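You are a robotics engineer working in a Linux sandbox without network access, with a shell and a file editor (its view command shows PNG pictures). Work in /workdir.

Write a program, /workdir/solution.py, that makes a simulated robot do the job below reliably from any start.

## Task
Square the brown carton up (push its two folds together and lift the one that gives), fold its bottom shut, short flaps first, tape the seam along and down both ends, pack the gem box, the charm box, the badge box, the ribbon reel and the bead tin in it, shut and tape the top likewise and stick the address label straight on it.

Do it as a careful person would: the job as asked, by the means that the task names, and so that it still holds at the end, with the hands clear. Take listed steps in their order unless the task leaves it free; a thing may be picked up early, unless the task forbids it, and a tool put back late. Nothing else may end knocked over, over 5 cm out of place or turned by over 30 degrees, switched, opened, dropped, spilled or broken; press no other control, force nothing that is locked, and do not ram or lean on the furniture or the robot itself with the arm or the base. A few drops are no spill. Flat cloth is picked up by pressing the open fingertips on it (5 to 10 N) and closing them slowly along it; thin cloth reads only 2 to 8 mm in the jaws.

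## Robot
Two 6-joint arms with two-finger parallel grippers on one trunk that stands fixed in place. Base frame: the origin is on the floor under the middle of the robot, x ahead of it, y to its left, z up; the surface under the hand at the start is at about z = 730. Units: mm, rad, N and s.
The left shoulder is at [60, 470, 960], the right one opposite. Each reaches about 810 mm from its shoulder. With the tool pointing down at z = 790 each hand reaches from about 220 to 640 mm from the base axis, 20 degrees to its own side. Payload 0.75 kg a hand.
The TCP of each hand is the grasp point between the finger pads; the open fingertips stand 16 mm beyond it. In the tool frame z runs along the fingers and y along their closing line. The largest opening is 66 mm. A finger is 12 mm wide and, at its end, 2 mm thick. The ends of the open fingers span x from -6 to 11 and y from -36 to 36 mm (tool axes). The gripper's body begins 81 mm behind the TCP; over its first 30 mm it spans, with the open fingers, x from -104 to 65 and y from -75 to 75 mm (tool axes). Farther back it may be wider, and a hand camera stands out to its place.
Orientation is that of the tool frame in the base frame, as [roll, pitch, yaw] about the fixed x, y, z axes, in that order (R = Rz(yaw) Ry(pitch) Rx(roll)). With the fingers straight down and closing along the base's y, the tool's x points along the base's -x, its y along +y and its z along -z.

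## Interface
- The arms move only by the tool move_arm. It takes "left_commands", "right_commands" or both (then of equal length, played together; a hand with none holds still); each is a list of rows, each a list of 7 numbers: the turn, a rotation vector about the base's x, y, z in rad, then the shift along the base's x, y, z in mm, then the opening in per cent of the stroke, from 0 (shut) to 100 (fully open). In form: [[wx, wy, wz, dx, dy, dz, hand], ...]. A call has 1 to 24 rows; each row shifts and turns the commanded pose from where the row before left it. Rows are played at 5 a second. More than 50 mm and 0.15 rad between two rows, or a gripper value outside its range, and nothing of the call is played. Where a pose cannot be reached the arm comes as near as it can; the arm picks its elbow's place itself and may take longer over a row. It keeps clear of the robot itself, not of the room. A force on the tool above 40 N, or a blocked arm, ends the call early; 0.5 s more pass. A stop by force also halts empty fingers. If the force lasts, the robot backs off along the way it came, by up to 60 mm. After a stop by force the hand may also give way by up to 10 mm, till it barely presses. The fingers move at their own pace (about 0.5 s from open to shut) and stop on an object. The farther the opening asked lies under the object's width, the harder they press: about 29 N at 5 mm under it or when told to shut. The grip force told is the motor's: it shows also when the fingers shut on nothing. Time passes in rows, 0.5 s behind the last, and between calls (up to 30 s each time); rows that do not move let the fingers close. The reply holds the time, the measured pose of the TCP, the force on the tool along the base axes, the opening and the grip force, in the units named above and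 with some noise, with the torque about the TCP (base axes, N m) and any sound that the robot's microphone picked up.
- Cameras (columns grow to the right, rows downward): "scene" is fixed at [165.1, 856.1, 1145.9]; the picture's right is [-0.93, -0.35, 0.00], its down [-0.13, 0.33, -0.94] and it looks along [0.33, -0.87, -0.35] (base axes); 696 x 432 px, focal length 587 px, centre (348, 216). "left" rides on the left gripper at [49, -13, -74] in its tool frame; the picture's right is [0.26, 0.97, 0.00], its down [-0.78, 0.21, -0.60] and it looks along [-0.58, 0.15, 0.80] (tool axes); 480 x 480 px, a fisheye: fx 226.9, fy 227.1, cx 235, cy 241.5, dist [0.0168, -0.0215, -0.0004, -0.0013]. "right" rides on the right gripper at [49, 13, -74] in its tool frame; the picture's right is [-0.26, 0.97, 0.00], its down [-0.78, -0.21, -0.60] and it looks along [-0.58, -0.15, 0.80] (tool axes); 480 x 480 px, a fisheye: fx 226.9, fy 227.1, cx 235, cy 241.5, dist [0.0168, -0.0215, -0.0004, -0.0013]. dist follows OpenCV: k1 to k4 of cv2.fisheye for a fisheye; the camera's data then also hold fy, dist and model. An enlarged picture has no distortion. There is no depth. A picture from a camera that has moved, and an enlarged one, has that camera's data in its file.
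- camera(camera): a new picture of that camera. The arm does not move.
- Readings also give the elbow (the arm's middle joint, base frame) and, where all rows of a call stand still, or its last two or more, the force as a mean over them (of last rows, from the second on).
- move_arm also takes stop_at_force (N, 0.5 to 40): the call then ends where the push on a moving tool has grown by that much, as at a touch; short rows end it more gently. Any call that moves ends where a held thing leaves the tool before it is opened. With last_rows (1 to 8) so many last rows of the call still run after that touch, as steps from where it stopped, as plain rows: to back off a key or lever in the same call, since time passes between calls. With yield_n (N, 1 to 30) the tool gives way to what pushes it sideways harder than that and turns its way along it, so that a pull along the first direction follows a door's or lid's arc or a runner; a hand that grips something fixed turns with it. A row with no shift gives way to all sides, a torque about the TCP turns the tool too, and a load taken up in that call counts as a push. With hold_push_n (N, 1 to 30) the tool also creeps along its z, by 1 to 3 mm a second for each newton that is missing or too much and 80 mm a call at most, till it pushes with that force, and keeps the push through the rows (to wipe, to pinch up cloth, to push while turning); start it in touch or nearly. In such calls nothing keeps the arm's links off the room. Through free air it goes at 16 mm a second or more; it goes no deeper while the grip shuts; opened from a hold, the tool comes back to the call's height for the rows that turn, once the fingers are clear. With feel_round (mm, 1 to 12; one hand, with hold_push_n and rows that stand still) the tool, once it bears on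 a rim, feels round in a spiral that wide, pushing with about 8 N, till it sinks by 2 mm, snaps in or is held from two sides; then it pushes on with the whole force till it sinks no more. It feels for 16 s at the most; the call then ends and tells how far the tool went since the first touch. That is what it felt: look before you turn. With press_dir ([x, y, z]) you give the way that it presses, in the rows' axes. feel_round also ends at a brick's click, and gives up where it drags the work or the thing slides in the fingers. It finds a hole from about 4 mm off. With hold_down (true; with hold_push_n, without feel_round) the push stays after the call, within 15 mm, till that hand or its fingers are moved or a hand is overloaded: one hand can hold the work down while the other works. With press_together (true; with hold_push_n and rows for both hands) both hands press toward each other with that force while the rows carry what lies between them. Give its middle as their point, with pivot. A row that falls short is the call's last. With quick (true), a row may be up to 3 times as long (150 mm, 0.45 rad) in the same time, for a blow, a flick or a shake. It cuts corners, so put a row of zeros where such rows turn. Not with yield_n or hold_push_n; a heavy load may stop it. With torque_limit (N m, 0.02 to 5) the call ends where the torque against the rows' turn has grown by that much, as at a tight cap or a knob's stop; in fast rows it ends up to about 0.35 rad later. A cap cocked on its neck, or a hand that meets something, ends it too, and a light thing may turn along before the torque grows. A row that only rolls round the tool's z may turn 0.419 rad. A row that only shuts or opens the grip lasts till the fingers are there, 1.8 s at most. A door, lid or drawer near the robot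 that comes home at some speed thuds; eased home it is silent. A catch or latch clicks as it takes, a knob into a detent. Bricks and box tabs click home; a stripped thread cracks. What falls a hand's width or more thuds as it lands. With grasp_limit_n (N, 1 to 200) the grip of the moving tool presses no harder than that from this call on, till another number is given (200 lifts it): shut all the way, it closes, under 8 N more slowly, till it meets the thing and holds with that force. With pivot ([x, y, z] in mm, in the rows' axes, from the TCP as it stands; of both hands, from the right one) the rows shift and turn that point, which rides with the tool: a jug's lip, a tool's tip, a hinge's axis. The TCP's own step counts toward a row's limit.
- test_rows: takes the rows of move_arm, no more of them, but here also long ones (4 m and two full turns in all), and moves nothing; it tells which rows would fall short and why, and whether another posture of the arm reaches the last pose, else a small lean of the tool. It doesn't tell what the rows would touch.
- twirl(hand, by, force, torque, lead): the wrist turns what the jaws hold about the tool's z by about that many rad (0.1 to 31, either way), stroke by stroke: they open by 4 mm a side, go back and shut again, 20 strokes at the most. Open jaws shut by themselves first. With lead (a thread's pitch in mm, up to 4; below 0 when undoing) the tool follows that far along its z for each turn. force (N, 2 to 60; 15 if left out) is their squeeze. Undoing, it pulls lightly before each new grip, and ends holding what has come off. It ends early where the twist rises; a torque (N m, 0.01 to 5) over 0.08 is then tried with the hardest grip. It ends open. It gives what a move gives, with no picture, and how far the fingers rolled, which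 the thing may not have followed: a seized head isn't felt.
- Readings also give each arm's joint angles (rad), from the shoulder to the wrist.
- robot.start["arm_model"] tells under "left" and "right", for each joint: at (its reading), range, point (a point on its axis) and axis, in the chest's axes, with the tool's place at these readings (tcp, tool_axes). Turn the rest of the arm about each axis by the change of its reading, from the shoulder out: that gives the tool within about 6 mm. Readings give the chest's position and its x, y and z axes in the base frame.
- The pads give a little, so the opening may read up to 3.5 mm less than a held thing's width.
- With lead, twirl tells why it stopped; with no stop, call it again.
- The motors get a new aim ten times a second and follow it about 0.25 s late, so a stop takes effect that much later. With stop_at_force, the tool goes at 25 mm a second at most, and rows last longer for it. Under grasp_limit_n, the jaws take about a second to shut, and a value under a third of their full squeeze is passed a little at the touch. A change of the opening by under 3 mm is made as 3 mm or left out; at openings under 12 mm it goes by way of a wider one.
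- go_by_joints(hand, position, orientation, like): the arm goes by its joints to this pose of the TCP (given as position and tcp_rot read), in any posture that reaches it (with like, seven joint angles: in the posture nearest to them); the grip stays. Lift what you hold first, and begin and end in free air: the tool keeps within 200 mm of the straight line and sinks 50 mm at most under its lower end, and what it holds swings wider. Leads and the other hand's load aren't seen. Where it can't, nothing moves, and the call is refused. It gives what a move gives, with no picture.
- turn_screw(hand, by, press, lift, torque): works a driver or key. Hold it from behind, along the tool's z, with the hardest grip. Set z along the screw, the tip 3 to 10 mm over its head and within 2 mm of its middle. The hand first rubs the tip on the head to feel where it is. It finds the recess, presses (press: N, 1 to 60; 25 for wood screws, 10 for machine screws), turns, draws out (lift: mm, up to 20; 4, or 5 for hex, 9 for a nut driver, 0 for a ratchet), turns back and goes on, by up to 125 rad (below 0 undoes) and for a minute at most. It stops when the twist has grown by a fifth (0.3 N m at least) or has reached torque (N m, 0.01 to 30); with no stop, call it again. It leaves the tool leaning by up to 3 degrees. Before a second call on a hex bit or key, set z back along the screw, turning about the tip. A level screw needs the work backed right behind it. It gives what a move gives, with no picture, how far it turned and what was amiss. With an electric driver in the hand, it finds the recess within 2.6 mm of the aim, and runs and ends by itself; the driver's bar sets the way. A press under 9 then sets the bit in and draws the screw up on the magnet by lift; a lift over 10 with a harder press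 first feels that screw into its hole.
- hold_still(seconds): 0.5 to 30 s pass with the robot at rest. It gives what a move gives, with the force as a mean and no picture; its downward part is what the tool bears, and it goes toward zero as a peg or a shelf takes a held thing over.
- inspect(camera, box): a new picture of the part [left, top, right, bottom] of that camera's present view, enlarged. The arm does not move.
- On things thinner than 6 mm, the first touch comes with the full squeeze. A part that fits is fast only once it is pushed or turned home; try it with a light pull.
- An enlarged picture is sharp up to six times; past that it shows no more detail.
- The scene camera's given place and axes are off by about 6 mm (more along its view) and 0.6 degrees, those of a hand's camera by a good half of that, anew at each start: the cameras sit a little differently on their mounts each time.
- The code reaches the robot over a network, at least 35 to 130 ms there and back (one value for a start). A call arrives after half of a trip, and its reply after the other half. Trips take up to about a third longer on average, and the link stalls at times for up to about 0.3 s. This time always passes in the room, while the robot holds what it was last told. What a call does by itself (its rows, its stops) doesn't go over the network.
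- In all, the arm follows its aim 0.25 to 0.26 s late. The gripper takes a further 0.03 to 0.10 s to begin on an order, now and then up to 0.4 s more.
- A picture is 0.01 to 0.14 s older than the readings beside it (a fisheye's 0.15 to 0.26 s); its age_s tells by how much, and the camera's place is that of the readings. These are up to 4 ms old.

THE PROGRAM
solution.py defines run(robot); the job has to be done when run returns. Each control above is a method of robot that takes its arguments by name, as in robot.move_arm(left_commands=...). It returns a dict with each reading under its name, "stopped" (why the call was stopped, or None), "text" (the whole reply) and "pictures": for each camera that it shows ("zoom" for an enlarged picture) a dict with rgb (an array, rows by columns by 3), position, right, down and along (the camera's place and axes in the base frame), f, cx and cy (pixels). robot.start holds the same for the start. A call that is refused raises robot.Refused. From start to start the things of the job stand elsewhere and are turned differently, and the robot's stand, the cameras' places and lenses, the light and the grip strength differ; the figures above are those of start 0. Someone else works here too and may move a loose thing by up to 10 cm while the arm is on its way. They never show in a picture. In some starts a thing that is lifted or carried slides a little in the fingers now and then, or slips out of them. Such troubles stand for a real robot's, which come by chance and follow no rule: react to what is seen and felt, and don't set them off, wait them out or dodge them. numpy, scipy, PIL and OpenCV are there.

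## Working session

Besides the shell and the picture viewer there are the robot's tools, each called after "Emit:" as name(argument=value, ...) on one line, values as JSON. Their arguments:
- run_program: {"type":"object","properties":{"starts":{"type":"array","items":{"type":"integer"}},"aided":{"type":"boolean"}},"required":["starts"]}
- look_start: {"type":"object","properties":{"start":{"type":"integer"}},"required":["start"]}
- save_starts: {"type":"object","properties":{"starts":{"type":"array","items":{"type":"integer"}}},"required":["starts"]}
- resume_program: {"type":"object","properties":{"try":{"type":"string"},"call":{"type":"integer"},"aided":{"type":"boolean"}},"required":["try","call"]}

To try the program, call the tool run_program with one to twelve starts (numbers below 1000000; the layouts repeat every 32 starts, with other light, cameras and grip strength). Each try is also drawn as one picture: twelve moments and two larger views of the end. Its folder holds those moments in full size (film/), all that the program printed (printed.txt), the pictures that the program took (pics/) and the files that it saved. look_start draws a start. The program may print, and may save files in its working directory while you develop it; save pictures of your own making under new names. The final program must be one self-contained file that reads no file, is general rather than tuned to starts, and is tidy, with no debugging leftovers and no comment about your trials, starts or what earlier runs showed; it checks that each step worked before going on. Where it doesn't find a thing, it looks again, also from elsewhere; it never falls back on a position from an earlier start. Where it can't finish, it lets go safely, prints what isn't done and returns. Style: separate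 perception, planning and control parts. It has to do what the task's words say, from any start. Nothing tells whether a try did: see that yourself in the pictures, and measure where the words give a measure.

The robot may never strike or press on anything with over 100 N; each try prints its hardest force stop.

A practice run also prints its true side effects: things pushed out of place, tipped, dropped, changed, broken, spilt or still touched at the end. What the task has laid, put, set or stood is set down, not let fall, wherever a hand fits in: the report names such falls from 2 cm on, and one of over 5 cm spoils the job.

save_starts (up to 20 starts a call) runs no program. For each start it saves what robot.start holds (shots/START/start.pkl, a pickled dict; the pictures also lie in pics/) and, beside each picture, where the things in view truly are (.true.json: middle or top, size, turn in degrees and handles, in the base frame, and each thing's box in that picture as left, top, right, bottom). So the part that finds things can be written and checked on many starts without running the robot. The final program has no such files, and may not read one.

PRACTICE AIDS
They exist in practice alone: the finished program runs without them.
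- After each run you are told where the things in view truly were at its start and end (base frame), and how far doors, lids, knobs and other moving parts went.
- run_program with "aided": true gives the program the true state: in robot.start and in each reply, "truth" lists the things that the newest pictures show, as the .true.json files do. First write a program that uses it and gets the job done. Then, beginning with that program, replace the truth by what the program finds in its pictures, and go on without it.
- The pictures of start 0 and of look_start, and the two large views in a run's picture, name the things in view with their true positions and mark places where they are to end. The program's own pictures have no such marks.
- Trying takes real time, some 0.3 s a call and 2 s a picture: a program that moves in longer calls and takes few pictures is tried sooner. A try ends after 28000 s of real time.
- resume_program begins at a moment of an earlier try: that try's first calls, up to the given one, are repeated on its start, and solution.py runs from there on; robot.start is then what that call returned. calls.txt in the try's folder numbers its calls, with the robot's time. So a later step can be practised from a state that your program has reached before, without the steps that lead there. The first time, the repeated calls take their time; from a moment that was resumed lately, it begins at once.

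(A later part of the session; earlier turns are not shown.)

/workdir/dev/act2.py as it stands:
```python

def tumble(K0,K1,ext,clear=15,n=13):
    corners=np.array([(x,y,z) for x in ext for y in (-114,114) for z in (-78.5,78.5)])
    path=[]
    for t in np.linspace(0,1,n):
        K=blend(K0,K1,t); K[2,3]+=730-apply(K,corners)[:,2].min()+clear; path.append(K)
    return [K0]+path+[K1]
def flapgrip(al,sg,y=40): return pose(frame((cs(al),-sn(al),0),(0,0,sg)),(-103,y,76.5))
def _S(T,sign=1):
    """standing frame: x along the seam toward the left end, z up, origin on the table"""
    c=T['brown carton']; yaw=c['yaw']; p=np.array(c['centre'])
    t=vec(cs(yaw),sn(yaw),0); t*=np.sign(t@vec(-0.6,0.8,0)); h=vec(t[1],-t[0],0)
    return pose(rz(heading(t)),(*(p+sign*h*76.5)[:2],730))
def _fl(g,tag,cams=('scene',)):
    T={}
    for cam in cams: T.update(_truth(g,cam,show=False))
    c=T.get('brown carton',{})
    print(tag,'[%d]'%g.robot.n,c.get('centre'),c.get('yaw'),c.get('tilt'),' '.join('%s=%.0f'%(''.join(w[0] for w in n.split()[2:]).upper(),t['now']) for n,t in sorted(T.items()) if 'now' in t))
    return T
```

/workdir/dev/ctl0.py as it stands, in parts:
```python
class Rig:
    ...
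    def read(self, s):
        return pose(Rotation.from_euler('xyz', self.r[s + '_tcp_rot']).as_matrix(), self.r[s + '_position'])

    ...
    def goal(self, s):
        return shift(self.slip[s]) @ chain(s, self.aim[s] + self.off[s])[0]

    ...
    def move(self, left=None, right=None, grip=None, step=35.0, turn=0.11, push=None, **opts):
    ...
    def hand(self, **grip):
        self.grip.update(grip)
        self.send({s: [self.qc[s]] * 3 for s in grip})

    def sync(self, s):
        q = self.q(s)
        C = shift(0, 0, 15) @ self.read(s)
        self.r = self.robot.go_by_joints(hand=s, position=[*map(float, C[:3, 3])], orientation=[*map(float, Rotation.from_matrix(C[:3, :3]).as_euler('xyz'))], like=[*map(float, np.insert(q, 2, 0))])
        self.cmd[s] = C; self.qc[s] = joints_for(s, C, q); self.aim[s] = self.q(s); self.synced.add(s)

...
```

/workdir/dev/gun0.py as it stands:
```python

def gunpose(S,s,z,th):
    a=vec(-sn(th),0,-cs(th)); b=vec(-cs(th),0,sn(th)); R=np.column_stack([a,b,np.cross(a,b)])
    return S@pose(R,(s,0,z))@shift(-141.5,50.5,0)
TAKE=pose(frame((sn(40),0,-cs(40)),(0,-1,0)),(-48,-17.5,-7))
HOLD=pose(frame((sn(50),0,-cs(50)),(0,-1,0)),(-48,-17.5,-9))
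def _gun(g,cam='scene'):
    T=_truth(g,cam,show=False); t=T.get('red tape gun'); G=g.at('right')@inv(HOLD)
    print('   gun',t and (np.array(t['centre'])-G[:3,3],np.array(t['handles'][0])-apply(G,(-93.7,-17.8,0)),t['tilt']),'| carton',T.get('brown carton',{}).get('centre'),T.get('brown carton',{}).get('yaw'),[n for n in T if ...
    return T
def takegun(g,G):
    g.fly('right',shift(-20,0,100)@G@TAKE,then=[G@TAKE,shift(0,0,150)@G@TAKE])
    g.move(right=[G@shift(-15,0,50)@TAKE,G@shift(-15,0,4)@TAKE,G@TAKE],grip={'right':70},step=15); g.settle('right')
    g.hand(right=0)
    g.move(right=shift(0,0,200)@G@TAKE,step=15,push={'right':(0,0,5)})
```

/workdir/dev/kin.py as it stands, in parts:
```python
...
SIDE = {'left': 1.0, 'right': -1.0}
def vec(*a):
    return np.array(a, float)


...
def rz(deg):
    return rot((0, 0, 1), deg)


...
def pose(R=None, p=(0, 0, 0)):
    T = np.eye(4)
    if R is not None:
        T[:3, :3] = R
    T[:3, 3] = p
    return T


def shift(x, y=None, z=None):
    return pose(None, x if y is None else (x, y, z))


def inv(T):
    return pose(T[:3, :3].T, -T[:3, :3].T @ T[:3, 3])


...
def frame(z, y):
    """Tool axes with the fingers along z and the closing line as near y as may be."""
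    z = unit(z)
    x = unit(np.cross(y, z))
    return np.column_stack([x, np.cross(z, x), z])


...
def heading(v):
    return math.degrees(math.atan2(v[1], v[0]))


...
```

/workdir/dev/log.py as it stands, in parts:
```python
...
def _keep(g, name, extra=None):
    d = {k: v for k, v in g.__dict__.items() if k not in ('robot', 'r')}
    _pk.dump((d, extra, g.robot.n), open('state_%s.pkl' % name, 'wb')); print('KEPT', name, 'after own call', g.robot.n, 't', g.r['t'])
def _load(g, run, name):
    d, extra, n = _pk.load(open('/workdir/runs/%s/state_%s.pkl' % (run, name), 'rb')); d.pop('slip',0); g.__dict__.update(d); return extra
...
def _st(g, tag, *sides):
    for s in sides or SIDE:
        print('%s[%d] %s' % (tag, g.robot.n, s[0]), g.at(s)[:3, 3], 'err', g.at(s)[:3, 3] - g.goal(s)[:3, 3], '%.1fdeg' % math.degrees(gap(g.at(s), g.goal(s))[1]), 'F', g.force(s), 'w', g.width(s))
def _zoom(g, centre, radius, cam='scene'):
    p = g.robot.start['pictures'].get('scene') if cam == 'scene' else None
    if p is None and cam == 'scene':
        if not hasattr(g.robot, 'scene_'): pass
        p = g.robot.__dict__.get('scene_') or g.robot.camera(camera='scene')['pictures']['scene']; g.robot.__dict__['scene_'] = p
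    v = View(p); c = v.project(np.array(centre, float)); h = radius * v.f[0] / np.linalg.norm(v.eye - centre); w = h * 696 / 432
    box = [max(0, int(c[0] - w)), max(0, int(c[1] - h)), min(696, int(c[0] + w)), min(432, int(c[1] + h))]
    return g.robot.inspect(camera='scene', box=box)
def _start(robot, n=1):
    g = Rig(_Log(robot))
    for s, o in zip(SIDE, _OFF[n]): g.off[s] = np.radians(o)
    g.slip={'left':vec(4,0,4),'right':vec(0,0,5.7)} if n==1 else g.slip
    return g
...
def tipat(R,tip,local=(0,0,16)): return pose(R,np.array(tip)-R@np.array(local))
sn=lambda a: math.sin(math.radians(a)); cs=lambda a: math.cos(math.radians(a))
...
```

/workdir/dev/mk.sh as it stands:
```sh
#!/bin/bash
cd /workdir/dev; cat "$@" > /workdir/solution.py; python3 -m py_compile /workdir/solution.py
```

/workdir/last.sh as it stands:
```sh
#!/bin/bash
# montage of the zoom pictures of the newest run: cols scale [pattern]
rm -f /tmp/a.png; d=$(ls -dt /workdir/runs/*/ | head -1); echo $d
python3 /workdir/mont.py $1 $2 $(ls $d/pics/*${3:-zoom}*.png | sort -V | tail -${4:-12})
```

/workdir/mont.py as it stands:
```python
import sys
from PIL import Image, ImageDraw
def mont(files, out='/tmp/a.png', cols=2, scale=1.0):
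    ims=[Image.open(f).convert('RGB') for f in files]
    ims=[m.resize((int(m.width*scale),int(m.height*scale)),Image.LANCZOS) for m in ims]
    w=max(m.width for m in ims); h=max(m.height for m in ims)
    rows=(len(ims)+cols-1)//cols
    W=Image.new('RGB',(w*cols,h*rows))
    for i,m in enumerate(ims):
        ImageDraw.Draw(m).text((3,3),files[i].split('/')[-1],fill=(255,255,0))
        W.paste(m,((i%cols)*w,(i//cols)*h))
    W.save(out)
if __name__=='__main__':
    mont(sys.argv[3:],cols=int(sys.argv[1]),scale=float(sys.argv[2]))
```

View /tmp/a.png

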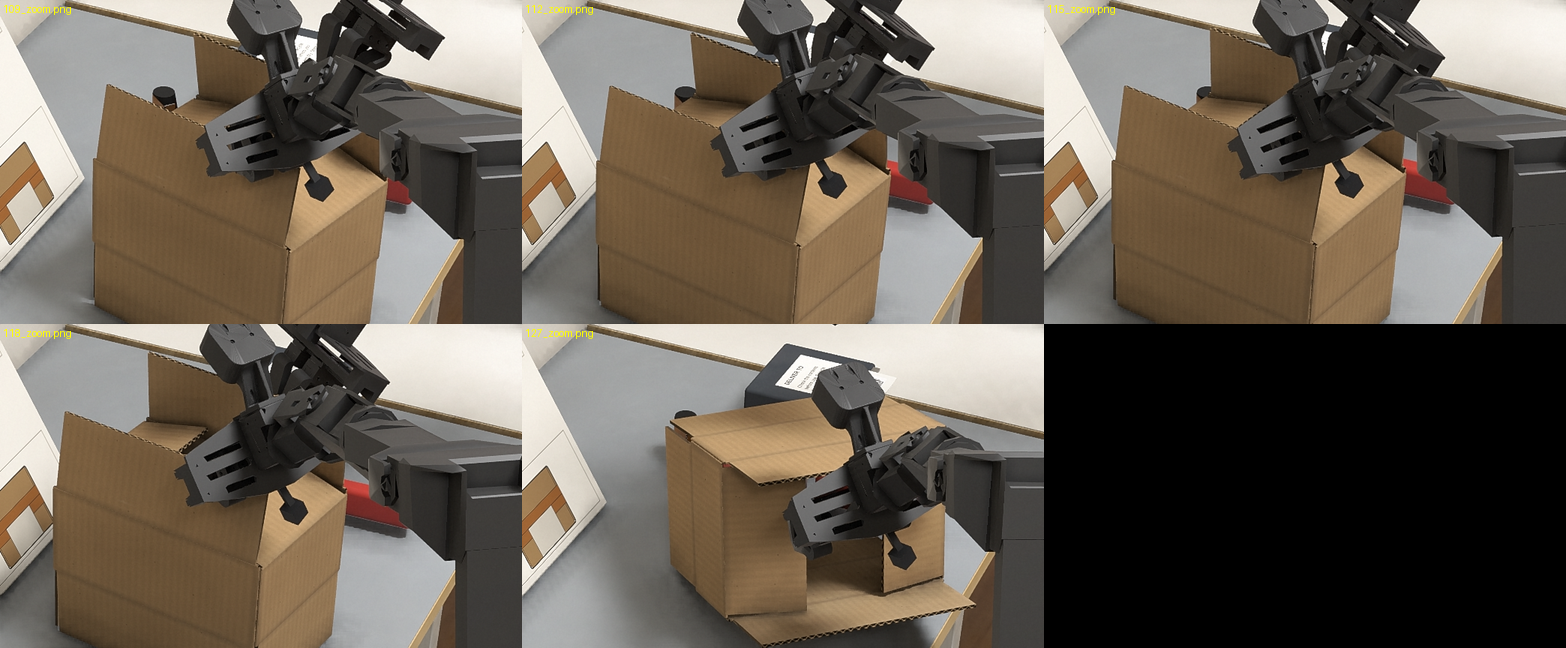

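```bash
cd /workdir/dev
cat > e17.py <<'E'
def run(robot):
    g=_start(robot); _load(g,'040_start1','short'); g.slip['right']=vec(0,6,5.7)
    S=pose(rz(145),(430.5,-59,730))
    def F(side,b,r=55,out=0,up=0):
        s=SIDE[side]; R=frame((0,-sn(20),-cs(20)),(1,0,0)) if s<0 else frame((-sn(15),sn(15),-cs(20)),(-1,0,0))
        return S@tipat(R,(s*(112+out-r*sn(b)+3.5*cs(b)),-15 if s<0 else 15,163+up+r*cs(b)+3.5*sn(b)),(1.5,0,16))
    path=lambda bs,**k:[[F(s,b,**k) for b in bs] for s in SIDE]
    for b,hold in ((125,0),(125,0),(125,10),(138,0),(138,0)):
        g.move(*path(np.linspace(65,b,6)),step=15,push={s:S[:3,:3]@vec(-SIDE[s]*cs(b),0,-sn(b))*3 for s in SIDE}); _fl(g,'at %d'%b)
        if hold: g.robot.hold_still(seconds=hold)
        g.move(*path(np.linspace(b,60,6)),step=20); _fl(g,'   rest')
    g.move(*path([30])); g.robot.hold_still(seconds=20); _fl(g,'rest'); _zoom(g,(434,-57,900),130)
    _keep(g,'short')
E
./mk.sh kin.py cam.py ctl0.py log.py gun0.py act2.py e17.py
```

```text
(no output)
```

Emit:
resume_program(try="040_start1", call=78, aided=true)

```text
start 1: the program ran to its end; ended at 166 s after 26 calls; force stops 0; side effects: none; picture: runs/042_start1/film.png
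truly, at the start (base frame, mm): brown carton middle [460.0, 80.0, 732.0], turned -90.0 degrees; gem box middle [380.0, 421.0, 744.0], turned -55.0 degrees; brown carton inside top [420.0, 80.0, 808.0], turned -90.0 degrees; charm box middle [486.0, 463.0, 745.0], turned 130.0 degrees; badge box middle [359.0, 238.0, 742.0], turned -20.0 degrees; ribbon reel middle [455.0, 284.0, 744.0], turned 162.0 degrees; bead tin middle [622.0, 427.0, 743.0], turned 68.0 degrees; address label middle [515.0, -440.0, 805.0], turned -90.0 degrees; brown carton back bottom flap middle [376.0, -70.0, 741.0], turned to 0.0 degrees (shut 90.0, open 0.0); brown carton back wall middle [460.0, -70.0, 741.0], turned to 178.0 degrees (shut 90.0, open 0.0); brown carton front bottom flap middle [376.0, 80.0, 732.0], turned to 0.0 degrees (shut 90.0, open 0.0); brown carton left bottom flap middle [380.0, 115.0, 738.0], turned to 0.0 degrees (shut 90.0, open 0.0); brown carton left wall middle [460.0, 115.0, 738.0], turned to 2.0 degrees (shut 90.0, open 0.0); brown carton back top flap middle [544.0, -70.0, 741.0], turned to 0.0 degrees (shut 90.0, open 0.0); brown carton front top flap middle [544.0, 80.0, 732.0], turned to 0.0 degrees (shut 90.0, open 0.0); brown carton left top flap middle [540.0, 115.0, 738.0], turned to 0.0 degrees (shut 90.0, open 0.0)
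truly, at the end (base frame, mm): brown carton middle [376.0, -121.0, 851.0], turned -37.0 degrees; gem box middle [380.0, 421.0, 744.0], turned -55.0 degrees; brown carton inside top [422.0, -60.0, 891.0], turned -37.0 degrees; charm box middle [486.0, 463.0, 745.0], turned 130.0 degrees; badge box middle [359.0, 238.0, 742.0], turned -20.0 degrees; ribbon reel middle [455.0, 284.0, 744.0], turned 162.0 degrees; bead tin middle [622.0, 427.0, 743.0], turned 68.0 degrees; address label middle [515.0, -440.0, 805.0], turned -90.0 degrees; brown carton left bottom flap middle [365.0, -18.0, 900.0], turned to 80.0 degrees (shut 90.0, open 0.0); brown carton right bottom flap middle [485.0, -105.0, 898.0], turned to 82.1 degrees (shut 90.0, open 0.0); brown carton back bottom flap middle [474.0, -3.0, 935.0], turned to 0.0 degrees (shut 90.0, open 0.0); brown carton left wall middle [336.0, 6.0, 851.0], turned to 87.4 degrees (shut 90.0, open 0.0); brown carton right wall middle [514.0, -129.0, 851.0], turned to 87.4 degrees (shut 90.0, open 0.0); brown carton front bottom flap middle [375.0, -122.0, 935.0], turned to -1.4 degrees (shut 90.0, open 0.0); brown carton back wall middle [474.0, -3.0, 851.0], turned to 92.6 degrees (shut 90.0, open 0.0); brown carton left top flap middle [336.0, 6.0, 772.0], turned to -0.0 degrees (shut 90.0, open 0.0)
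truly, parts that move: brown carton back bottom flap turns from 90 (shut) to 0 (open) degrees: 0 at the start, 0 to 0 on the way, 0 at the end; brown carton back wall turns from 90 (shut) to 0 (open) degrees: 178 at the start, 90.7 to 178 on the way, 92.6 at the end; brown carton front bottom flap turns from 90 (shut) to 0 (open) degrees: 0 at the start, -2.8 to 0 on the way, -1.4 at the end; brown carton left bottom flap turns from 90 (shut) to 0 (open) degrees: 0 at the start, 0 to 137.1 on the way, 80 at the end; brown carton left wall turns from 90 (shut) to 0 (open) degrees: 2 at the start, 2 to 89.3 on the way, 87.4 at the end; brown carton back top flap turns from 90 (shut) to 0 (open) degrees: 0 at the start, 0 to 0 on the way, 0 at the end; brown carton front top flap turns from 90 (shut) to 0 (open) degrees: 0 at the start, 0 to 0 on the way, 0 at the end; brown carton left top flap turns from 90 (shut) to 0 (open) degrees: 0 at the start, 0 to 0 on the way, -0 at the end
at 125 [2] [383.0, -123.0, 851.0] -36.0 90 BBF=0 BW=91 FBF=-3 LBF=128 LTF=-0 LW=89 RBF=126 RW=89
   rest [4] [380.0, -122.0, 851.0] -37.0 90 BBF=0 BW=91 FBF=-2 LBF=75 LTF=-0 LW=89 RBF=75 RW=89
at 125 [6] [380.0, -123.0, 851.0] -36.0 90 BBF=0 BW=91 FBF=-2 LBF=128 LTF=-0 LW=89 RBF=127 RW=89
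   rest [8] [378.0, -122.0, 851.0] -37.0 90 BBF=0 BW=91 FBF=-2 LBF=76 LTF=-0 LW=89 RBF=75 RW=89
at 125 [10] [378.0, -122.0, 851.0] -37.0 90 BBF=0 BW=92 FBF=-2 LBF=128 LTF=-0 LW=88 RBF=128 RW=88
   rest [13] [377.0, -122.0, 851.0] -37.0 90 BBF=0 BW=92 FBF=-2 LBF=76 LTF=-0 LW=88 RBF=78 RW=88
at 138 [15] [378.0, -121.0, 851.0] -36.0 90 BBF=0 BW=93 LBF=137 LTF=-0 LW=87 RBF=141 RTF=-0 RW=87
   rest [17] [376.0, -121.0, 851.0] -37.0 90 BBF=0 BW=92 FBF=-1 LBF=79 LTF=-0 LW=88 RBF=81 RW=88
at 138 [19] [377.0, -121.0, 851.0] -37.0 90 BBF=0 BW=93 LBF=137 LTF=-0 LW=87 RBF=141 RTF=-0 RW=87
   rest [21] [376.0, -121.0, 851.0] -37.0 90 BBF=0 BW=93 FBF=-1 LBF=80 LTF=-0 LW=87 RBF=82 RW=87
rest [24] [376.0, -121.0, 851.0] -37.0 90 BBF=0 BW=93 FBF=-1 LBF=80 LTF=-0 LW=87 RBF=82 RW=87
KEPT short after own call 26 t 144.7
```

```bash
cd /workdir/dev
cat >> act2.py <<'E'
RL=frame((-sn(45),0,-cs(45)),(0,-1,0))
def longpose(S,side,b,r=55,out=0,up=0,top=167,x=15):
    s=-SIDE[side]; R=frame((0,-sn(35),-cs(35)),(1,0,0)) if s>0 else RL
    return S@tipat(R,(x,s*(76.5+out-r*sn(b)+3.5*cs(b)),top+up+r*cs(b)+3.5*sn(b)),(1.5,0,16))
def shortpose(S,side,inward,up,top=163):
    s=SIDE[side]; R=frame((0,s*sn(20),-cs(20)),(-s,0,0))
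    return S@tipat(R,(s*(111.75-inward),s*26,top+up),(1.5,0,16))
def _mid(T):
    a,b=(np.array(T['brown carton '+n]['centre']) for n in ('left wall','right wall'))
    return pose(rz(heading(a-b)),(*((a+b)/2)[:2],730))
E
cat > e18.py <<'E'
def run(robot):
    g=_start(robot); _load(g,'042_start1','short'); g.slip['right']=vec(0,6,5.7)
    S=pose(rz(143),(425,-61.5,730))
    up=lambda z: g.move(*[shift(0,0,z)@g.goal(s) for s in SIDE])
    up(50)
    for w in (None,24,20,17):
        if w:
            g.move(*[shortpose(S,s,15,90) for s in SIDE],grip={'left':100,'right':100})
            g.move(*[shortpose(S,s,15,-30) for s in SIDE],step=15,push={s:(0,0,-2) for s in SIDE}); _fl(g,'down')
            g.move(*[shortpose(S,s,w/2-2,-30) for s in SIDE],grip={s:w/0.66 for s in SIDE},step=4,push={s:(0,0,-2) for s in SIDE}); g.hand(left=w/0.66,right=w/0.66); _fl(g,'pinch %d'%w); _st(g,'  ')
            g.move(*[shortpose(S,s,15,-30) for s in SIDE],grip={'left':100,'right':100},step=4)
            g.move(*[shortpose(S,s,15,100) for s in SIDE]); S=_mid(_fl(g,'   rest'))
        g.move(*[longpose(S,s,0,out=25,up=70) for s in SIDE],grip={'left':0,'right':0})
        g.move(*[longpose(S,s,0,out=15) for s in SIDE])
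        g.move(*[[longpose(S,s,b) for b in (0,15,30,45)] for s in SIDE],step=8,push={s:S[:3,:3]@vec(0,SIDE[s]*0.9,-0.4)*5 for s in SIDE}); _st(g,'long'); T=_fl(g,'  long'); _zoom(g,(434,-57,880),150)
        if T['brown carton back bottom flap']['now']>32: break
        g.move(*[longpose(S,s,0,out=15) for s in SIDE],step=15); g.move(*[longpose(S,s,0,out=25,up=70) for s in SIDE]); S=_mid(_fl(g,'   rest'))
    else: return
    _keep(g,'half',S)
    g.move(*[[longpose(S,s,b) for b in (60,75,90)] for s in SIDE],step=8,push={s:(0,0,-5) for s in SIDE}); _st(g,'shut'); _fl(g,'  long')
    H=lambda z: S@tipat(RL,(55,0,170.5+z),(1.5,0,16))
    g.move(longpose(S,'left',90,up=10),push={'left':(0,0,-3)}); g.move(H(10),grip={'left':75},push={'left':(0,0,-3)},step=5); g.move(H(-1),push={'left':(0,0,-10)},step=5); _st(g,'hold'); _fl(g,'  at')
    g.move(right=S@shift(0,40,100)@inv(S)@g.goal('right')); _st(g,'hold','left'); S=_mid(_fl(g,'  at')); _zoom(g,(434,-57,880),150)
    _keep(g,'long',S)
E
./mk.sh kin.py cam.py ctl0.py log.py gun0.py act2.py e18.py; tail -1 ../runs/042_start1/calls.txt | cut -c1-100
```

```text
104 165.7 s inspect
```

Emit:
resume_program(try="042_start1", call=104, aided=true)

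```text
start 1: the program crashed; ended at 177 s after 10 calls; force stops 0; side effects: none; picture: runs/043_start1/film.png
truly, at the start (base frame, mm): brown carton middle [460.0, 80.0, 732.0], turned -90.0 degrees; gem box middle [380.0, 421.0, 744.0], turned -55.0 degrees; brown carton inside top [420.0, 80.0, 808.0], turned -90.0 degrees; charm box middle [486.0, 463.0, 745.0], turned 130.0 degrees; badge box middle [359.0, 238.0, 742.0], turned -20.0 degrees; ribbon reel middle [455.0, 284.0, 744.0], turned 162.0 degrees; bead tin middle [622.0, 427.0, 743.0], turned 68.0 degrees; address label middle [515.0, -440.0, 805.0], turned -90.0 degrees; brown carton back bottom flap middle [376.0, -70.0, 741.0], turned to 0.0 degrees (shut 90.0, open 0.0); brown carton back wall middle [460.0, -70.0, 741.0], turned to 178.0 degrees (shut 90.0, open 0.0); brown carton front bottom flap middle [376.0, 80.0, 732.0], turned to 0.0 degrees (shut 90.0, open 0.0); brown carton left bottom flap middle [380.0, 115.0, 738.0], turned to 0.0 degrees (shut 90.0, open 0.0); brown carton left wall middle [460.0, 115.0, 738.0], turned to 2.0 degrees (shut 90.0, open 0.0); brown carton back top flap middle [544.0, -70.0, 741.0], turned to 0.0 degrees (shut 90.0, open 0.0); brown carton front top flap middle [544.0, 80.0, 732.0], turned to 0.0 degrees (shut 90.0, open 0.0); brown carton left top flap middle [540.0, 115.0, 738.0], turned to 0.0 degrees (shut 90.0, open 0.0)
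truly, at the end (base frame, mm): brown carton middle [419.0, -135.0, 851.0], turned -19.0 degrees; gem box middle [380.0, 421.0, 744.0], turned -55.0 degrees; brown carton inside top [444.0, -62.0, 891.0], turned -19.0 degrees; charm box middle [486.0, 463.0, 745.0], turned 130.0 degrees; badge box middle [359.0, 238.0, 742.0], turned -20.0 degrees; ribbon reel middle [455.0, 284.0, 744.0], turned 162.0 degrees; bead tin middle [622.0, 427.0, 743.0], turned 68.0 degrees; address label middle [515.0, -440.0, 805.0], turned -90.0 degrees; brown carton back bottom flap middle [472.0, 4.0, 935.0], turned to 7.5 degrees (shut 90.0, open 0.0); brown carton front bottom flap middle [420.0, -134.0, 935.0], turned to 1.3 degrees (shut 90.0, open 0.0); brown carton left bottom flap middle [376.0, -40.0, 900.0], turned to 79.9 degrees (shut 90.0, open 0.0); brown carton back wall middle [473.0, 9.0, 851.0], turned to 91.6 degrees (shut 90.0, open 0.0); brown carton right bottom flap middle [517.0, -86.0, 898.0], turned to 82.1 degrees (shut 90.0, open 0.0); brown carton left wall middle [341.0, -26.0, 851.0], turned to 88.4 degrees (shut 90.0, open 0.0); brown carton right wall middle [552.0, -99.0, 851.0], turned to 88.4 degrees (shut 90.0, open 0.0); brown carton back top flap middle [473.0, 9.0, 768.0], turned to 0.3 degrees (shut 90.0, open 0.0)
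truly, parts that move: brown carton back bottom flap turns from 90 (shut) to 0 (open) degrees: 0 at the start, 0 to 21.8 on the way, 7.5 at the end; brown carton back wall turns from 90 (shut) to 0 (open) degrees: 178 at the start, 90.6 to 178 on the way, 91.6 at the end; brown carton front bottom flap turns from 90 (shut) to 0 (open) degrees: 0 at the start, -2.8 to 14.6 on the way, 1.3 at the end; brown carton left bottom flap turns from 90 (shut) to 0 (open) degrees: 0 at the start, 0 to 137.1 on the way, 79.9 at the end; brown carton left wall turns from 90 (shut) to 0 (open) degrees: 2 at the start, 2 to 89.3 on the way, 88.4 at the end; brown carton back top flap turns from 90 (shut) to 0 (open) degrees: 0 at the start, 0 to 0.7 on the way, 0.3 at the end; brown carton front top flap turns from 90 (shut) to 0 (open) degrees: 0 at the start, -2.5 to 0.7 on the way, -2.5 at the end; brown carton left top flap turns from 90 (shut) to 0 (open) degrees: 0 at the start, 0 to 0 on the way, -0 at the end
long[4] l [456.4   8.8 960. ] err [27.4 23.1  9.3] 3.3deg F [-2.2 30.9  9.3] w 0.0
long[4] r [ 389.4 -113.1  942.1] err [  5.3 -22.3 -10.3] 3.1deg F [-16.  -27.7   5.9] w 0.0
  long [5] [428.0, -127.0, 851.0] -23.0 90 BBF=22 BW=91 FBF=14 FTF=-2 LBF=80 LW=89 RBF=83 RW=89
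   rest [10] [419.0, -135.0, 851.0] -19.0 90 BBF=8 BTF=0 BW=92 FBF=1 LBF=80 LW=88 RBF=82 RW=88
Traceback (most recent call last):
  File "solution.py", line 529, in run
    g.move(*[shortpose(S,s,15,90) for s in SIDE],grip={'left':100,'right':100})
    ~~~~~~^^^^^^^^^^^^^^^^^^^^^^^^^^^^^^^^^^^^^^^^^^^^^^^^^^^^^^^^^^^^^^^^^^^^^
  File "solution.py", line 324, in move
    if nq is None: raise RuntimeError('out of reach %s %s' % (s, T[:3, 3]))
                   ^^^^^^^^^^^^^^^^^^^^^^^^^^^^^^^^^^^^^^^^^^^^^^^^^^^^^^^^
RuntimeError: out of reach right [545.1 -73.4 998.5]
```

```bash
cd /workdir; ./last.sh 3 0.75 zoom 3
```

```text
/workdir/runs/043_start1/
```

View /tmp/a.png

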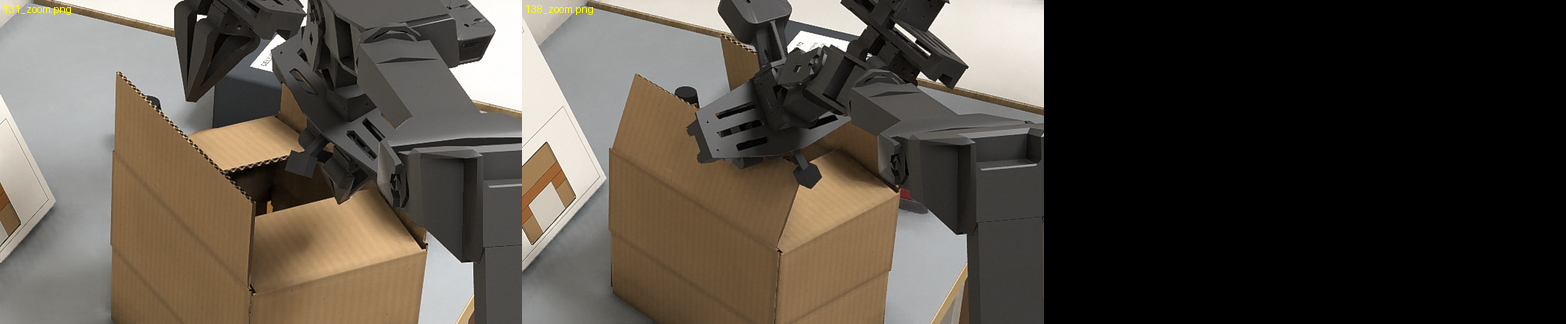

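```bash
cd /workdir/dev; python3 - <<'E'
s=open('e18.py').read()
s=s.replace("for w in (None,24,20,17):","for w in (26,21,17):").replace("grip={'left':0,'right':0})\n        g.move(*[longpose(S,s,0,out=15)","grip={'left':0,'right':100})\n        g.move(*[longpose(S,s,0,out=15)")
open('e18.py','w').write(s)
s=open('act2.py').read()
s=s.replace("(x,s*(76.5+out","(x if s>0 else x-20*cs(b),s*(76.5+out")
open('act2.py','w').write(s)
E
./mk.sh kin.py cam.py ctl0.py log.py gun0.py act2.py e18.py
```

```text
(no output)
```

Emit:
resume_program(try="042_start1", call=104, aided=true)

```text
start 1: the program ran to its end; ended at 192 s after 25 calls; force stops 0; side effects: oc carton back bottom is still touched; oc carton front bottom is still touched; picture: runs/044_start1/film.png
truly, at the start (base frame, mm): brown carton middle [460.0, 80.0, 732.0], turned -90.0 degrees; gem box middle [380.0, 421.0, 744.0], turned -55.0 degrees; brown carton inside top [420.0, 80.0, 808.0], turned -90.0 degrees; charm box middle [486.0, 463.0, 745.0], turned 130.0 degrees; badge box middle [359.0, 238.0, 742.0], turned -20.0 degrees; ribbon reel middle [455.0, 284.0, 744.0], turned 162.0 degrees; bead tin middle [622.0, 427.0, 743.0], turned 68.0 degrees; address label middle [515.0, -440.0, 805.0], turned -90.0 degrees; brown carton back bottom flap middle [376.0, -70.0, 741.0], turned to 0.0 degrees (shut 90.0, open 0.0); brown carton back wall middle [460.0, -70.0, 741.0], turned to 178.0 degrees (shut 90.0, open 0.0); brown carton front bottom flap middle [376.0, 80.0, 732.0], turned to 0.0 degrees (shut 90.0, open 0.0); brown carton left bottom flap middle [380.0, 115.0, 738.0], turned to 0.0 degrees (shut 90.0, open 0.0); brown carton left wall middle [460.0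, 115.0, 738.0], turned to 2.0 degrees (shut 90.0, open 0.0); brown carton back top flap middle [544.0, -70.0, 741.0], turned to 0.0 degrees (shut 90.0, open 0.0); brown carton front top flap middle [544.0, 80.0, 732.0], turned to 0.0 degrees (shut 90.0, open 0.0); brown carton left top flap middle [540.0, 115.0, 738.0], turned to 0.0 degrees (shut 90.0, open 0.0)
truly, at the end (base frame, mm): brown carton middle [383.0, -79.0, 864.0], turned -33.0 degrees; gem box middle [380.0, 421.0, 744.0], turned -55.0 degrees; brown carton inside top [420.0, -12.0, 904.0], turned -33.0 degrees; charm box middle [486.0, 463.0, 745.0], turned 130.0 degrees; badge box middle [359.0, 238.0, 742.0], turned -20.0 degrees; ribbon reel middle [455.0, 284.0, 744.0], turned 162.0 degrees; bead tin middle [622.0, 427.0, 743.0], turned 68.0 degrees; address label middle [515.0, -440.0, 805.0], turned -90.0 degrees; brown carton left bottom flap middle [358.0, 28.0, 899.0], turned to 85.1 degrees (shut 90.0, open 0.0); brown carton front bottom flap middle [372.0, -74.0, 947.0], turned to -1.4 degrees (shut 90.0, open 0.0); brown carton back bottom flap middle [448.0, 40.0, 944.0], turned to 27.8 degrees (shut 90.0, open 0.0); brown carton left wall middle [333.0, 46.0, 849.0], turned to 89.4 degrees (shut 90.0, open 0.0); brown carton right bottom flap middle [481.0, -51.0, 919.0], turned to 85.5 degrees (shut 90.0, open 0.0); brown carton back wall middle [468.0, 49.0, 865.0], turned to 90.6 degrees (shut 90.0, open 0.0); brown carton front top flap middle [398.0, -78.0, 782.0], turned to 12.1 degrees (shut 90.0, open 0.0); brown carton right wall middle [518.0, -75.0, 880.0], turned to 89.4 degrees (shut 90.0, open 0.0)
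truly, parts that move: brown carton back bottom flap turns from 90 (shut) to 0 (open) degrees: 0 at the start, 0 to 60.2 on the way, 27.8 at the end; brown carton back wall turns from 90 (shut) to 0 (open) degrees: 178 at the start, 88.4 to 178 on the way, 90.6 at the end; brown carton front bottom flap turns from 90 (shut) to 0 (open) degrees: 0 at the start, -2.8 to 27.6 on the way, -1.4 at the end; brown carton left bottom flap turns from 90 (shut) to 0 (open) degrees: 0 at the start, 0 to 147 on the way, 85.1 at the end; brown carton left wall turns from 90 (shut) to 0 (open) degrees: 2 at the start, 2 to 91.6 on the way, 89.4 at the end; brown carton back top flap turns from 90 (shut) to 0 (open) degrees: 0 at the start, 0 to 0.7 on the way, 0.7 at the end; brown carton front top flap turns from 90 (shut) to 0 (open) degrees: 0 at the start, -4 to 12.1 on the way, 12.1 at the end; brown carton left top flap turns from 90 (shut) to 0 (open) degrees: 0 at the start, 0 to 0 on the way, -0 at the end
down [4] [376.0, -121.0, 851.0] -37.0 90 BBF=0 BW=93 LBF=126 LTF=-0 LW=87 RBF=123 RTF=-0 RW=87
pinch 26 [7] [377.0, -121.0, 851.0] -39.0 90 BBF=0 BW=88 LBF=147 LTF=-0 LW=92 RBF=146 RTF=-0 RW=92
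  [7] l [334.  -18.8 877.2] err [ 2.7 -0.4 -1.4] 0.1deg F [ 11.1 -14.2  -1.4] w 24.8
  [7] r [ 515.6 -106.6  877.3] err [-3.1 -1.9 -1.2] 0.6deg F [-11.1  -6.8   2.4] w 25.3
   rest [10] [371.0, -117.0, 851.0] -40.0 90 BBF=0 BW=90 FBF=-1 LBF=85 LTF=-0 LW=90 RBF=86 RW=90
long[13] l [441.5 -17.6 952.5] err [3.8 3.  1.7] 0.6deg F [6.2 2.9 7.8] w 0.0
long[13] r [375.5 -87.7 950.3] err [-2.7 -2.  -2. ] 0.7deg F [ -8.7 -11.8   1.1] w 65.3
  long [14] [380.0, -105.0, 851.0] -39.0 90 BBF=54 BW=91 FBF=27 FTF=-0 LBF=87 LW=89 RBF=88 RW=89
KEPT half after own call 16 t 182.5
shut[17] l [415.8 -31.3 930.8] err [ 0.9 -5.5 17.9] 2.4deg F [ 1.  -2.2 19.3] w 0.0
shut[17] r [384.1 -76.6 907.5] err [-6.  -5.1 -7. ] 1.7deg F [-2.9 -5.4  7.1] w 65.3
  long [18] [403.0, -78.0, 851.0] -39.0 90 BBF=26 BW=91 FBF=7 FTF=-4 LBF=85 LW=89 RBF=86 RW=89
hold[21] l [380.6 -14.1 930.1] err [10.2  2.5 18.2] 3.5deg F [ 1.5  3.8 24.5] w 47.8
hold[21] r [381.6 -76.8 902.4] err [ -8.5  -5.4 -12.1] 2.5deg F [-1.9 -3.1  3.1] w 65.3
  at [22] [394.0, -66.0, 862.0] -32.0 89 BBF=29 BW=91 FBF=-3 FTF=0 LBF=85 LW=89 RBF=86 RW=89
hold[23] l [369.7 -21.5 928. ] err [-0.8 -4.9 16.1] 2.8deg F [-1.2  2.4 21. ] w 49.0
  at [24] [383.0, -79.0, 864.0] -33.0 89 BBF=28 BW=91 FBF=-1 FTF=12 LBF=85 LW=89 RBF=86 RW=89
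KEPT long after own call 25 t 191.2
```

```bash
cd /workdir; ./last.sh 3 0.75 zoom 3
```

```text
/workdir/runs/044_start1/
```

View /tmp/a.png

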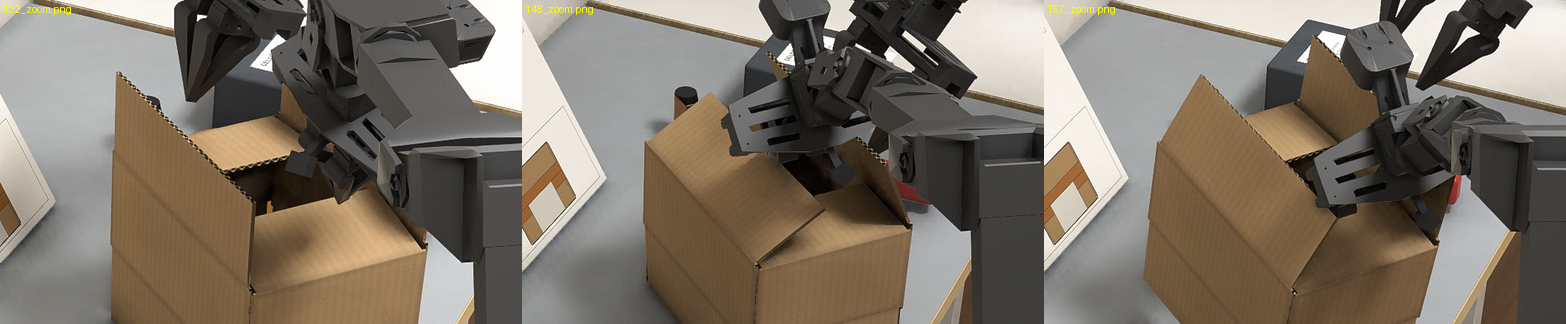

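```bash
cd /workdir/dev
cat > e19.py <<'E'
def run(robot):
    g=_start(robot); g.slip['right']=vec(0,6,5.7)
    S=_mid(_fl(g,'start')); W=lambda *f: S[:3,:3]@vec(*f)
    for s in SIDE: g.sync(s)
    A=lambda y,z,x=80: S@tipat(RL,(x,y,167+z),(1.5,0,16))
    RR=frame((0,-sn(35),-cs(35)),(1,0,0))
    def N(b,r=60,out=0,up=0): return S@tipat(RR,(45,76.5+out-r*sn(b)+3.5*cs(b),167+up+r*cs(b)+3.5*sn(b)),(1.5,0,16))
    g.move(A(-65,90,150),N(0,out=25,up=60),grip={'left':68,'right':100})
    g.move(A(-65,10),N(0,out=15)); g.move(A(-56,1),N(0)); _st(g,'set'); _fl(g,'  at'); last=0
    for b in (20,45,70,90):
        f=6
        g.move([A(-56,1)]*4,[N(a,r=np.interp(a,(0,90),(62,50))) for a in np.linspace(last,b,5)[1:]],step=8,push={'right':W(0,-cs(b)*f,-sn(b)*f),'left':W(0,cs(b)*f,0)}); last=b; _st(g,'b%d'%b); _fl(g,'  at')
    g.move(right=N(90,r=50,up=-1),push={'right':(0,0,-14)}); _st(g,'pin','right'); _zoom(g,(434,-57,880),150)
    def F(b,r=55,out=0,up=0): return S@tipat(RL,(45,-(76.5+out-r*sn(b)+3.5*cs(b)),167+up+r*cs(b)+3.5*sn(b)),(1.5,0,16))
    g.move(A(-65,50,150)); g.move([A(-110,55,150),F(0,out=25)],grip={'left':0}); _fl(g,'  at'); last=0
    for b in (20,45,70,90):
        g.move([F(a) for a in np.linspace(last,b,5)[1:]],[N(90,r=50,up=-1)]*4,step=8,push={'left':W(0,cs(b)*5,-sn(b)*5),'right':W(0,-cs(b)*3,-14)}); last=b; _st(g,'b%d'%b); _fl(g,'  at')
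    _zoom(g,(434,-57,880),150)
    H=lambda z: S@tipat(RL,(55,0,170.5+z),(1.5,0,16))
    g.move(right=S@shift(-70,0,0)@inv(S)@N(90,r=50,up=3),push={'right':(0,0,-4)},step=10)
    g.move(F(90,up=10),push={'left':(0,0,-3)}); g.move(H(10),grip={'left':75},push={'left':(0,0,-3)},step=5); g.move(H(-1),push={'left':(0,0,-10)},step=5); _st(g,'hold'); _fl(g,'  at')
    g.move(right=S@shift(0,40,100)@inv(S)@g.goal('right')); _st(g,'hold','left'); S=_mid(_fl(g,'  at')); _zoom(g,(434,-57,880),150)
    _keep(g,'long',S)
E
./mk.sh kin.py cam.py ctl0.py log.py gun0.py act2.py e19.py
```

```text
(no output)
```

Emit:
resume_program(try="044_start1", call=114, aided=true)

```text
start 1: the program crashed; ended at 208 s after 36 calls; force stops 0; side effects: oc carton back bottom is still touched; oc carton front bottom is still touched; picture: runs/045_start1/film.png
truly, at the start (base frame, mm): brown carton middle [460.0, 80.0, 732.0], turned -90.0 degrees; gem box middle [380.0, 421.0, 744.0], turned -55.0 degrees; brown carton inside top [420.0, 80.0, 808.0], turned -90.0 degrees; charm box middle [486.0, 463.0, 745.0], turned 130.0 degrees; badge box middle [359.0, 238.0, 742.0], turned -20.0 degrees; ribbon reel middle [455.0, 284.0, 744.0], turned 162.0 degrees; bead tin middle [622.0, 427.0, 743.0], turned 68.0 degrees; address label middle [515.0, -440.0, 805.0], turned -90.0 degrees; brown carton back bottom flap middle [376.0, -70.0, 741.0], turned to 0.0 degrees (shut 90.0, open 0.0); brown carton back wall middle [460.0, -70.0, 741.0], turned to 178.0 degrees (shut 90.0, open 0.0); brown carton front bottom flap middle [376.0, 80.0, 732.0], turned to 0.0 degrees (shut 90.0, open 0.0); brown carton left bottom flap middle [380.0, 115.0, 738.0], turned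 to 0.0 degrees (shut 90.0, open 0.0); brown carton left wall middle [460.0, 115.0, 738.0], turned to 2.0 degrees (shut 90.0, open 0.0); brown carton back top flap middle [544.0, -70.0, 741.0], turned to 0.0 degrees (shut 90.0, open 0.0); brown carton front top flap middle [544.0, 80.0, 732.0], turned to 0.0 degrees (shut 90.0, open 0.0); brown carton left top flap middle [540.0, 115.0, 738.0], turned to 0.0 degrees (shut 90.0, open 0.0)
truly, at the end (base frame, mm): brown carton middle [389.0, -135.0, 851.0], turned -37.0 degrees; gem box middle [380.0, 421.0, 744.0], turned -55.0 degrees; brown carton inside top [435.0, -73.0, 891.0], turned -37.0 degrees; charm box middle [486.0, 463.0, 745.0], turned 130.0 degrees; badge box middle [359.0, 238.0, 742.0], turned -20.0 degrees; ribbon reel middle [455.0, 284.0, 744.0], turned 162.0 degrees; bead tin middle [622.0, 427.0, 743.0], turned 68.0 degrees; address label middle [515.0, -440.0, 805.0], turned -90.0 degrees; brown carton left bottom flap middle [374.0, -26.0, 893.0], turned to 90.0 degrees (shut 90.0, open 0.0); brown carton left wall middle [342.0, -4.0, 851.0], turned to 92.4 degrees (shut 90.0, open 0.0); brown carton back bottom flap middle [453.0, -38.0, 897.0], turned to 90.3 degrees (shut 90.0, open 0.0); brown carton front bottom flap middle [412.0, -104.0, 897.0], turned to 90.3 degrees (shut 90.0, open 0.0); brown carton back wall middle [475.0, -8.0, 851.0], turned to 87.6 degrees (shut 90.0, open 0.0); brown carton left top flap middle [343.0, -4.0, 771.0], turned to -0.0 degrees (shut 90.0, open 0.0); brown carton right bottom flap middle [490.0, -116.0, 893.0], turned to 90.0 degrees (shut 90.0, open 0.0); brown carton back top flap middle [476.0, -7.0, 768.0], turned to -0.9 degrees (shut 90.0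, open 0.0)
truly, parts that move: brown carton back bottom flap turns from 90 (shut) to 0 (open) degrees: 0 at the start, 0 to 90.3 on the way, 90.3 at the end; brown carton back wall turns from 90 (shut) to 0 (open) degrees: 178 at the start, 87.6 to 178 on the way, 87.6 at the end; brown carton front bottom flap turns from 90 (shut) to 0 (open) degrees: 0 at the start, -1.4 to 90.4 on the way, 90.3 at the end; brown carton left bottom flap turns from 90 (shut) to 0 (open) degrees: 0 at the start, 0 to 147 on the way, 90 at the end; brown carton left wall turns from 90 (shut) to 0 (open) degrees: 2 at the start, 2 to 92.4 on the way, 92.4 at the end; brown carton back top flap turns from 90 (shut) to 0 (open) degrees: 0 at the start, -0.9 to 2.7 on the way, -0.9 at the end; brown carton front top flap turns from 90 (shut) to 0 (open) degrees: 0 at the start, 0 to 2.4 on the way, 1.7 at the end; brown carton left top flap turns from 90 (shut) to 0 (open) degrees: 0 at the start, 0 to 0 on the way, -0 at the end
 err [-1.2  0.5  1.9] 0.5deg F [-1.   1.4 17.2] w 65.5
  at [20] [368.0, -118.0, 851.0] -39.0 90 BBF=0 BW=93 FBF=90 FTF=2 LBF=91 LTF=-0 LW=87 RBF=90
b20[21] l [413.1  23.5 959.2] err [-4.1 -0.2 -3.1] 0.6deg F [-0.1 14.6  1.2] w 0.0
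b20[21] r [362.4 -56.2 915.3] err [-1.5 -0.2  1.9] 0.7deg F [-3.4 -3.7 17.8] w 65.5
  at [22] [368.0, -118.0, 851.0] -39.0 90 BBF=25 BW=93 FBF=90 FTF=2 LBF=91 LTF=-0 LW=87 RBF=90
b45[23] l [406.5  11.6 951.3] err [2.6 3.9 0.6] 0.5deg F [-0.5 14.5  5.3] w 0.0
b45[23] r [362.5 -56.3 915.2] err [-1.4 -0.3  1.7] 0.6deg F [-3.  -0.8 19.4] w 65.5
  at [24] [368.0, -118.0, 851.0] -39.0 90 BBF=37 BW=93 FBF=90 FTF=2 LBF=91 LTF=-0 LW=87 RBF=90
b70[25] l [399.2   0.1 934.3] err [4.4 3.2 2.8] 0.5deg F [4.  1.2 9.3] w 0.0
b70[25] r [362.5 -56.1 915.2] err [-1.4 -0.   1.7] 0.4deg F [ 0.9  1.8 19.9] w 65.5
  at [26] [368.0, -118.0, 851.0] -39.0 90 BBF=66 BW=93 FBF=90 FTF=2 LBF=91 LTF=-0 LW=87 RBF=90
b90[27] l [392.8  -4.6 915.1] err [0.9 1.9 2.2] 0.5deg F [ 0.5  1.4 10.2] w 0.0
b90[27] r [362.5 -56.3 915.3] err [-1.4 -0.2  1.8] 0.6deg F [ 2.5  2.7 17. ] w 65.5
  at [28] [368.0, -118.0, 851.0] -39.0 90 BBF=90 BW=93 FBF=90 FTF=2 LBF=91 LTF=-0 LW=87 RBF=90
hold[33] l [372.1 -16.4 915.3] err [1.6 0.2 3.4] 0.7deg F [ 1.8 -1.4 15.3] w 49.5
hold[33] r [ 415.5 -102.6  916.1] err [-2.1 -1.6 -1.4] 0.9deg F [-4.  -1.7  1.5] w 65.3
  at [34] [389.0, -134.0, 851.0] -37.0 90 BBF=90 BW=88 FBF=90 LBF=90 LTF=-0 LW=92 RBF=90 RW=92
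hold[35] l [371.  -17.3 914.9] err [ 0.5 -0.6  3.1] 0.7deg F [ 0.6  0.  14.2] w 49.5
  at [36] [389.0, -135.0, 851.0] -37.0 90 BBF=90 BTF=-1 BW=88 FBF=90 LBF=90 LTF=-0 LW=92 RBF=90
Traceback (most recent call last):
  File "solution.py", line 543, in run
    g.move(right=S@shift(0,40,100)@inv(S)@g.goal('right')); _st(g,'hold','left'); S=_mid(_fl(g,'  at')); _zoom(g,(434,-57,880),150)
                                                                                    ~~~~^^^^^^^^^^^^^^^
  File "solution.py", line 520, in _mid
    a,b=(np.array(T['brown carton '+n]['centre']) for n in ('left wall','right wall'))
    ^^^
  File "solution.py", line 520, in <genexpr>
    a,b=(np.array(T['brown carton '+n]['centre']) for n in ('left wall','right wall'))
                  ~^^^^^^^^^^^^^^^^^^^
KeyError: 'brown carton right wall'
```

```bash
cd /workdir; ./last.sh 3 0.75 zoom 3
```

```text
/workdir/runs/045_start1/
```

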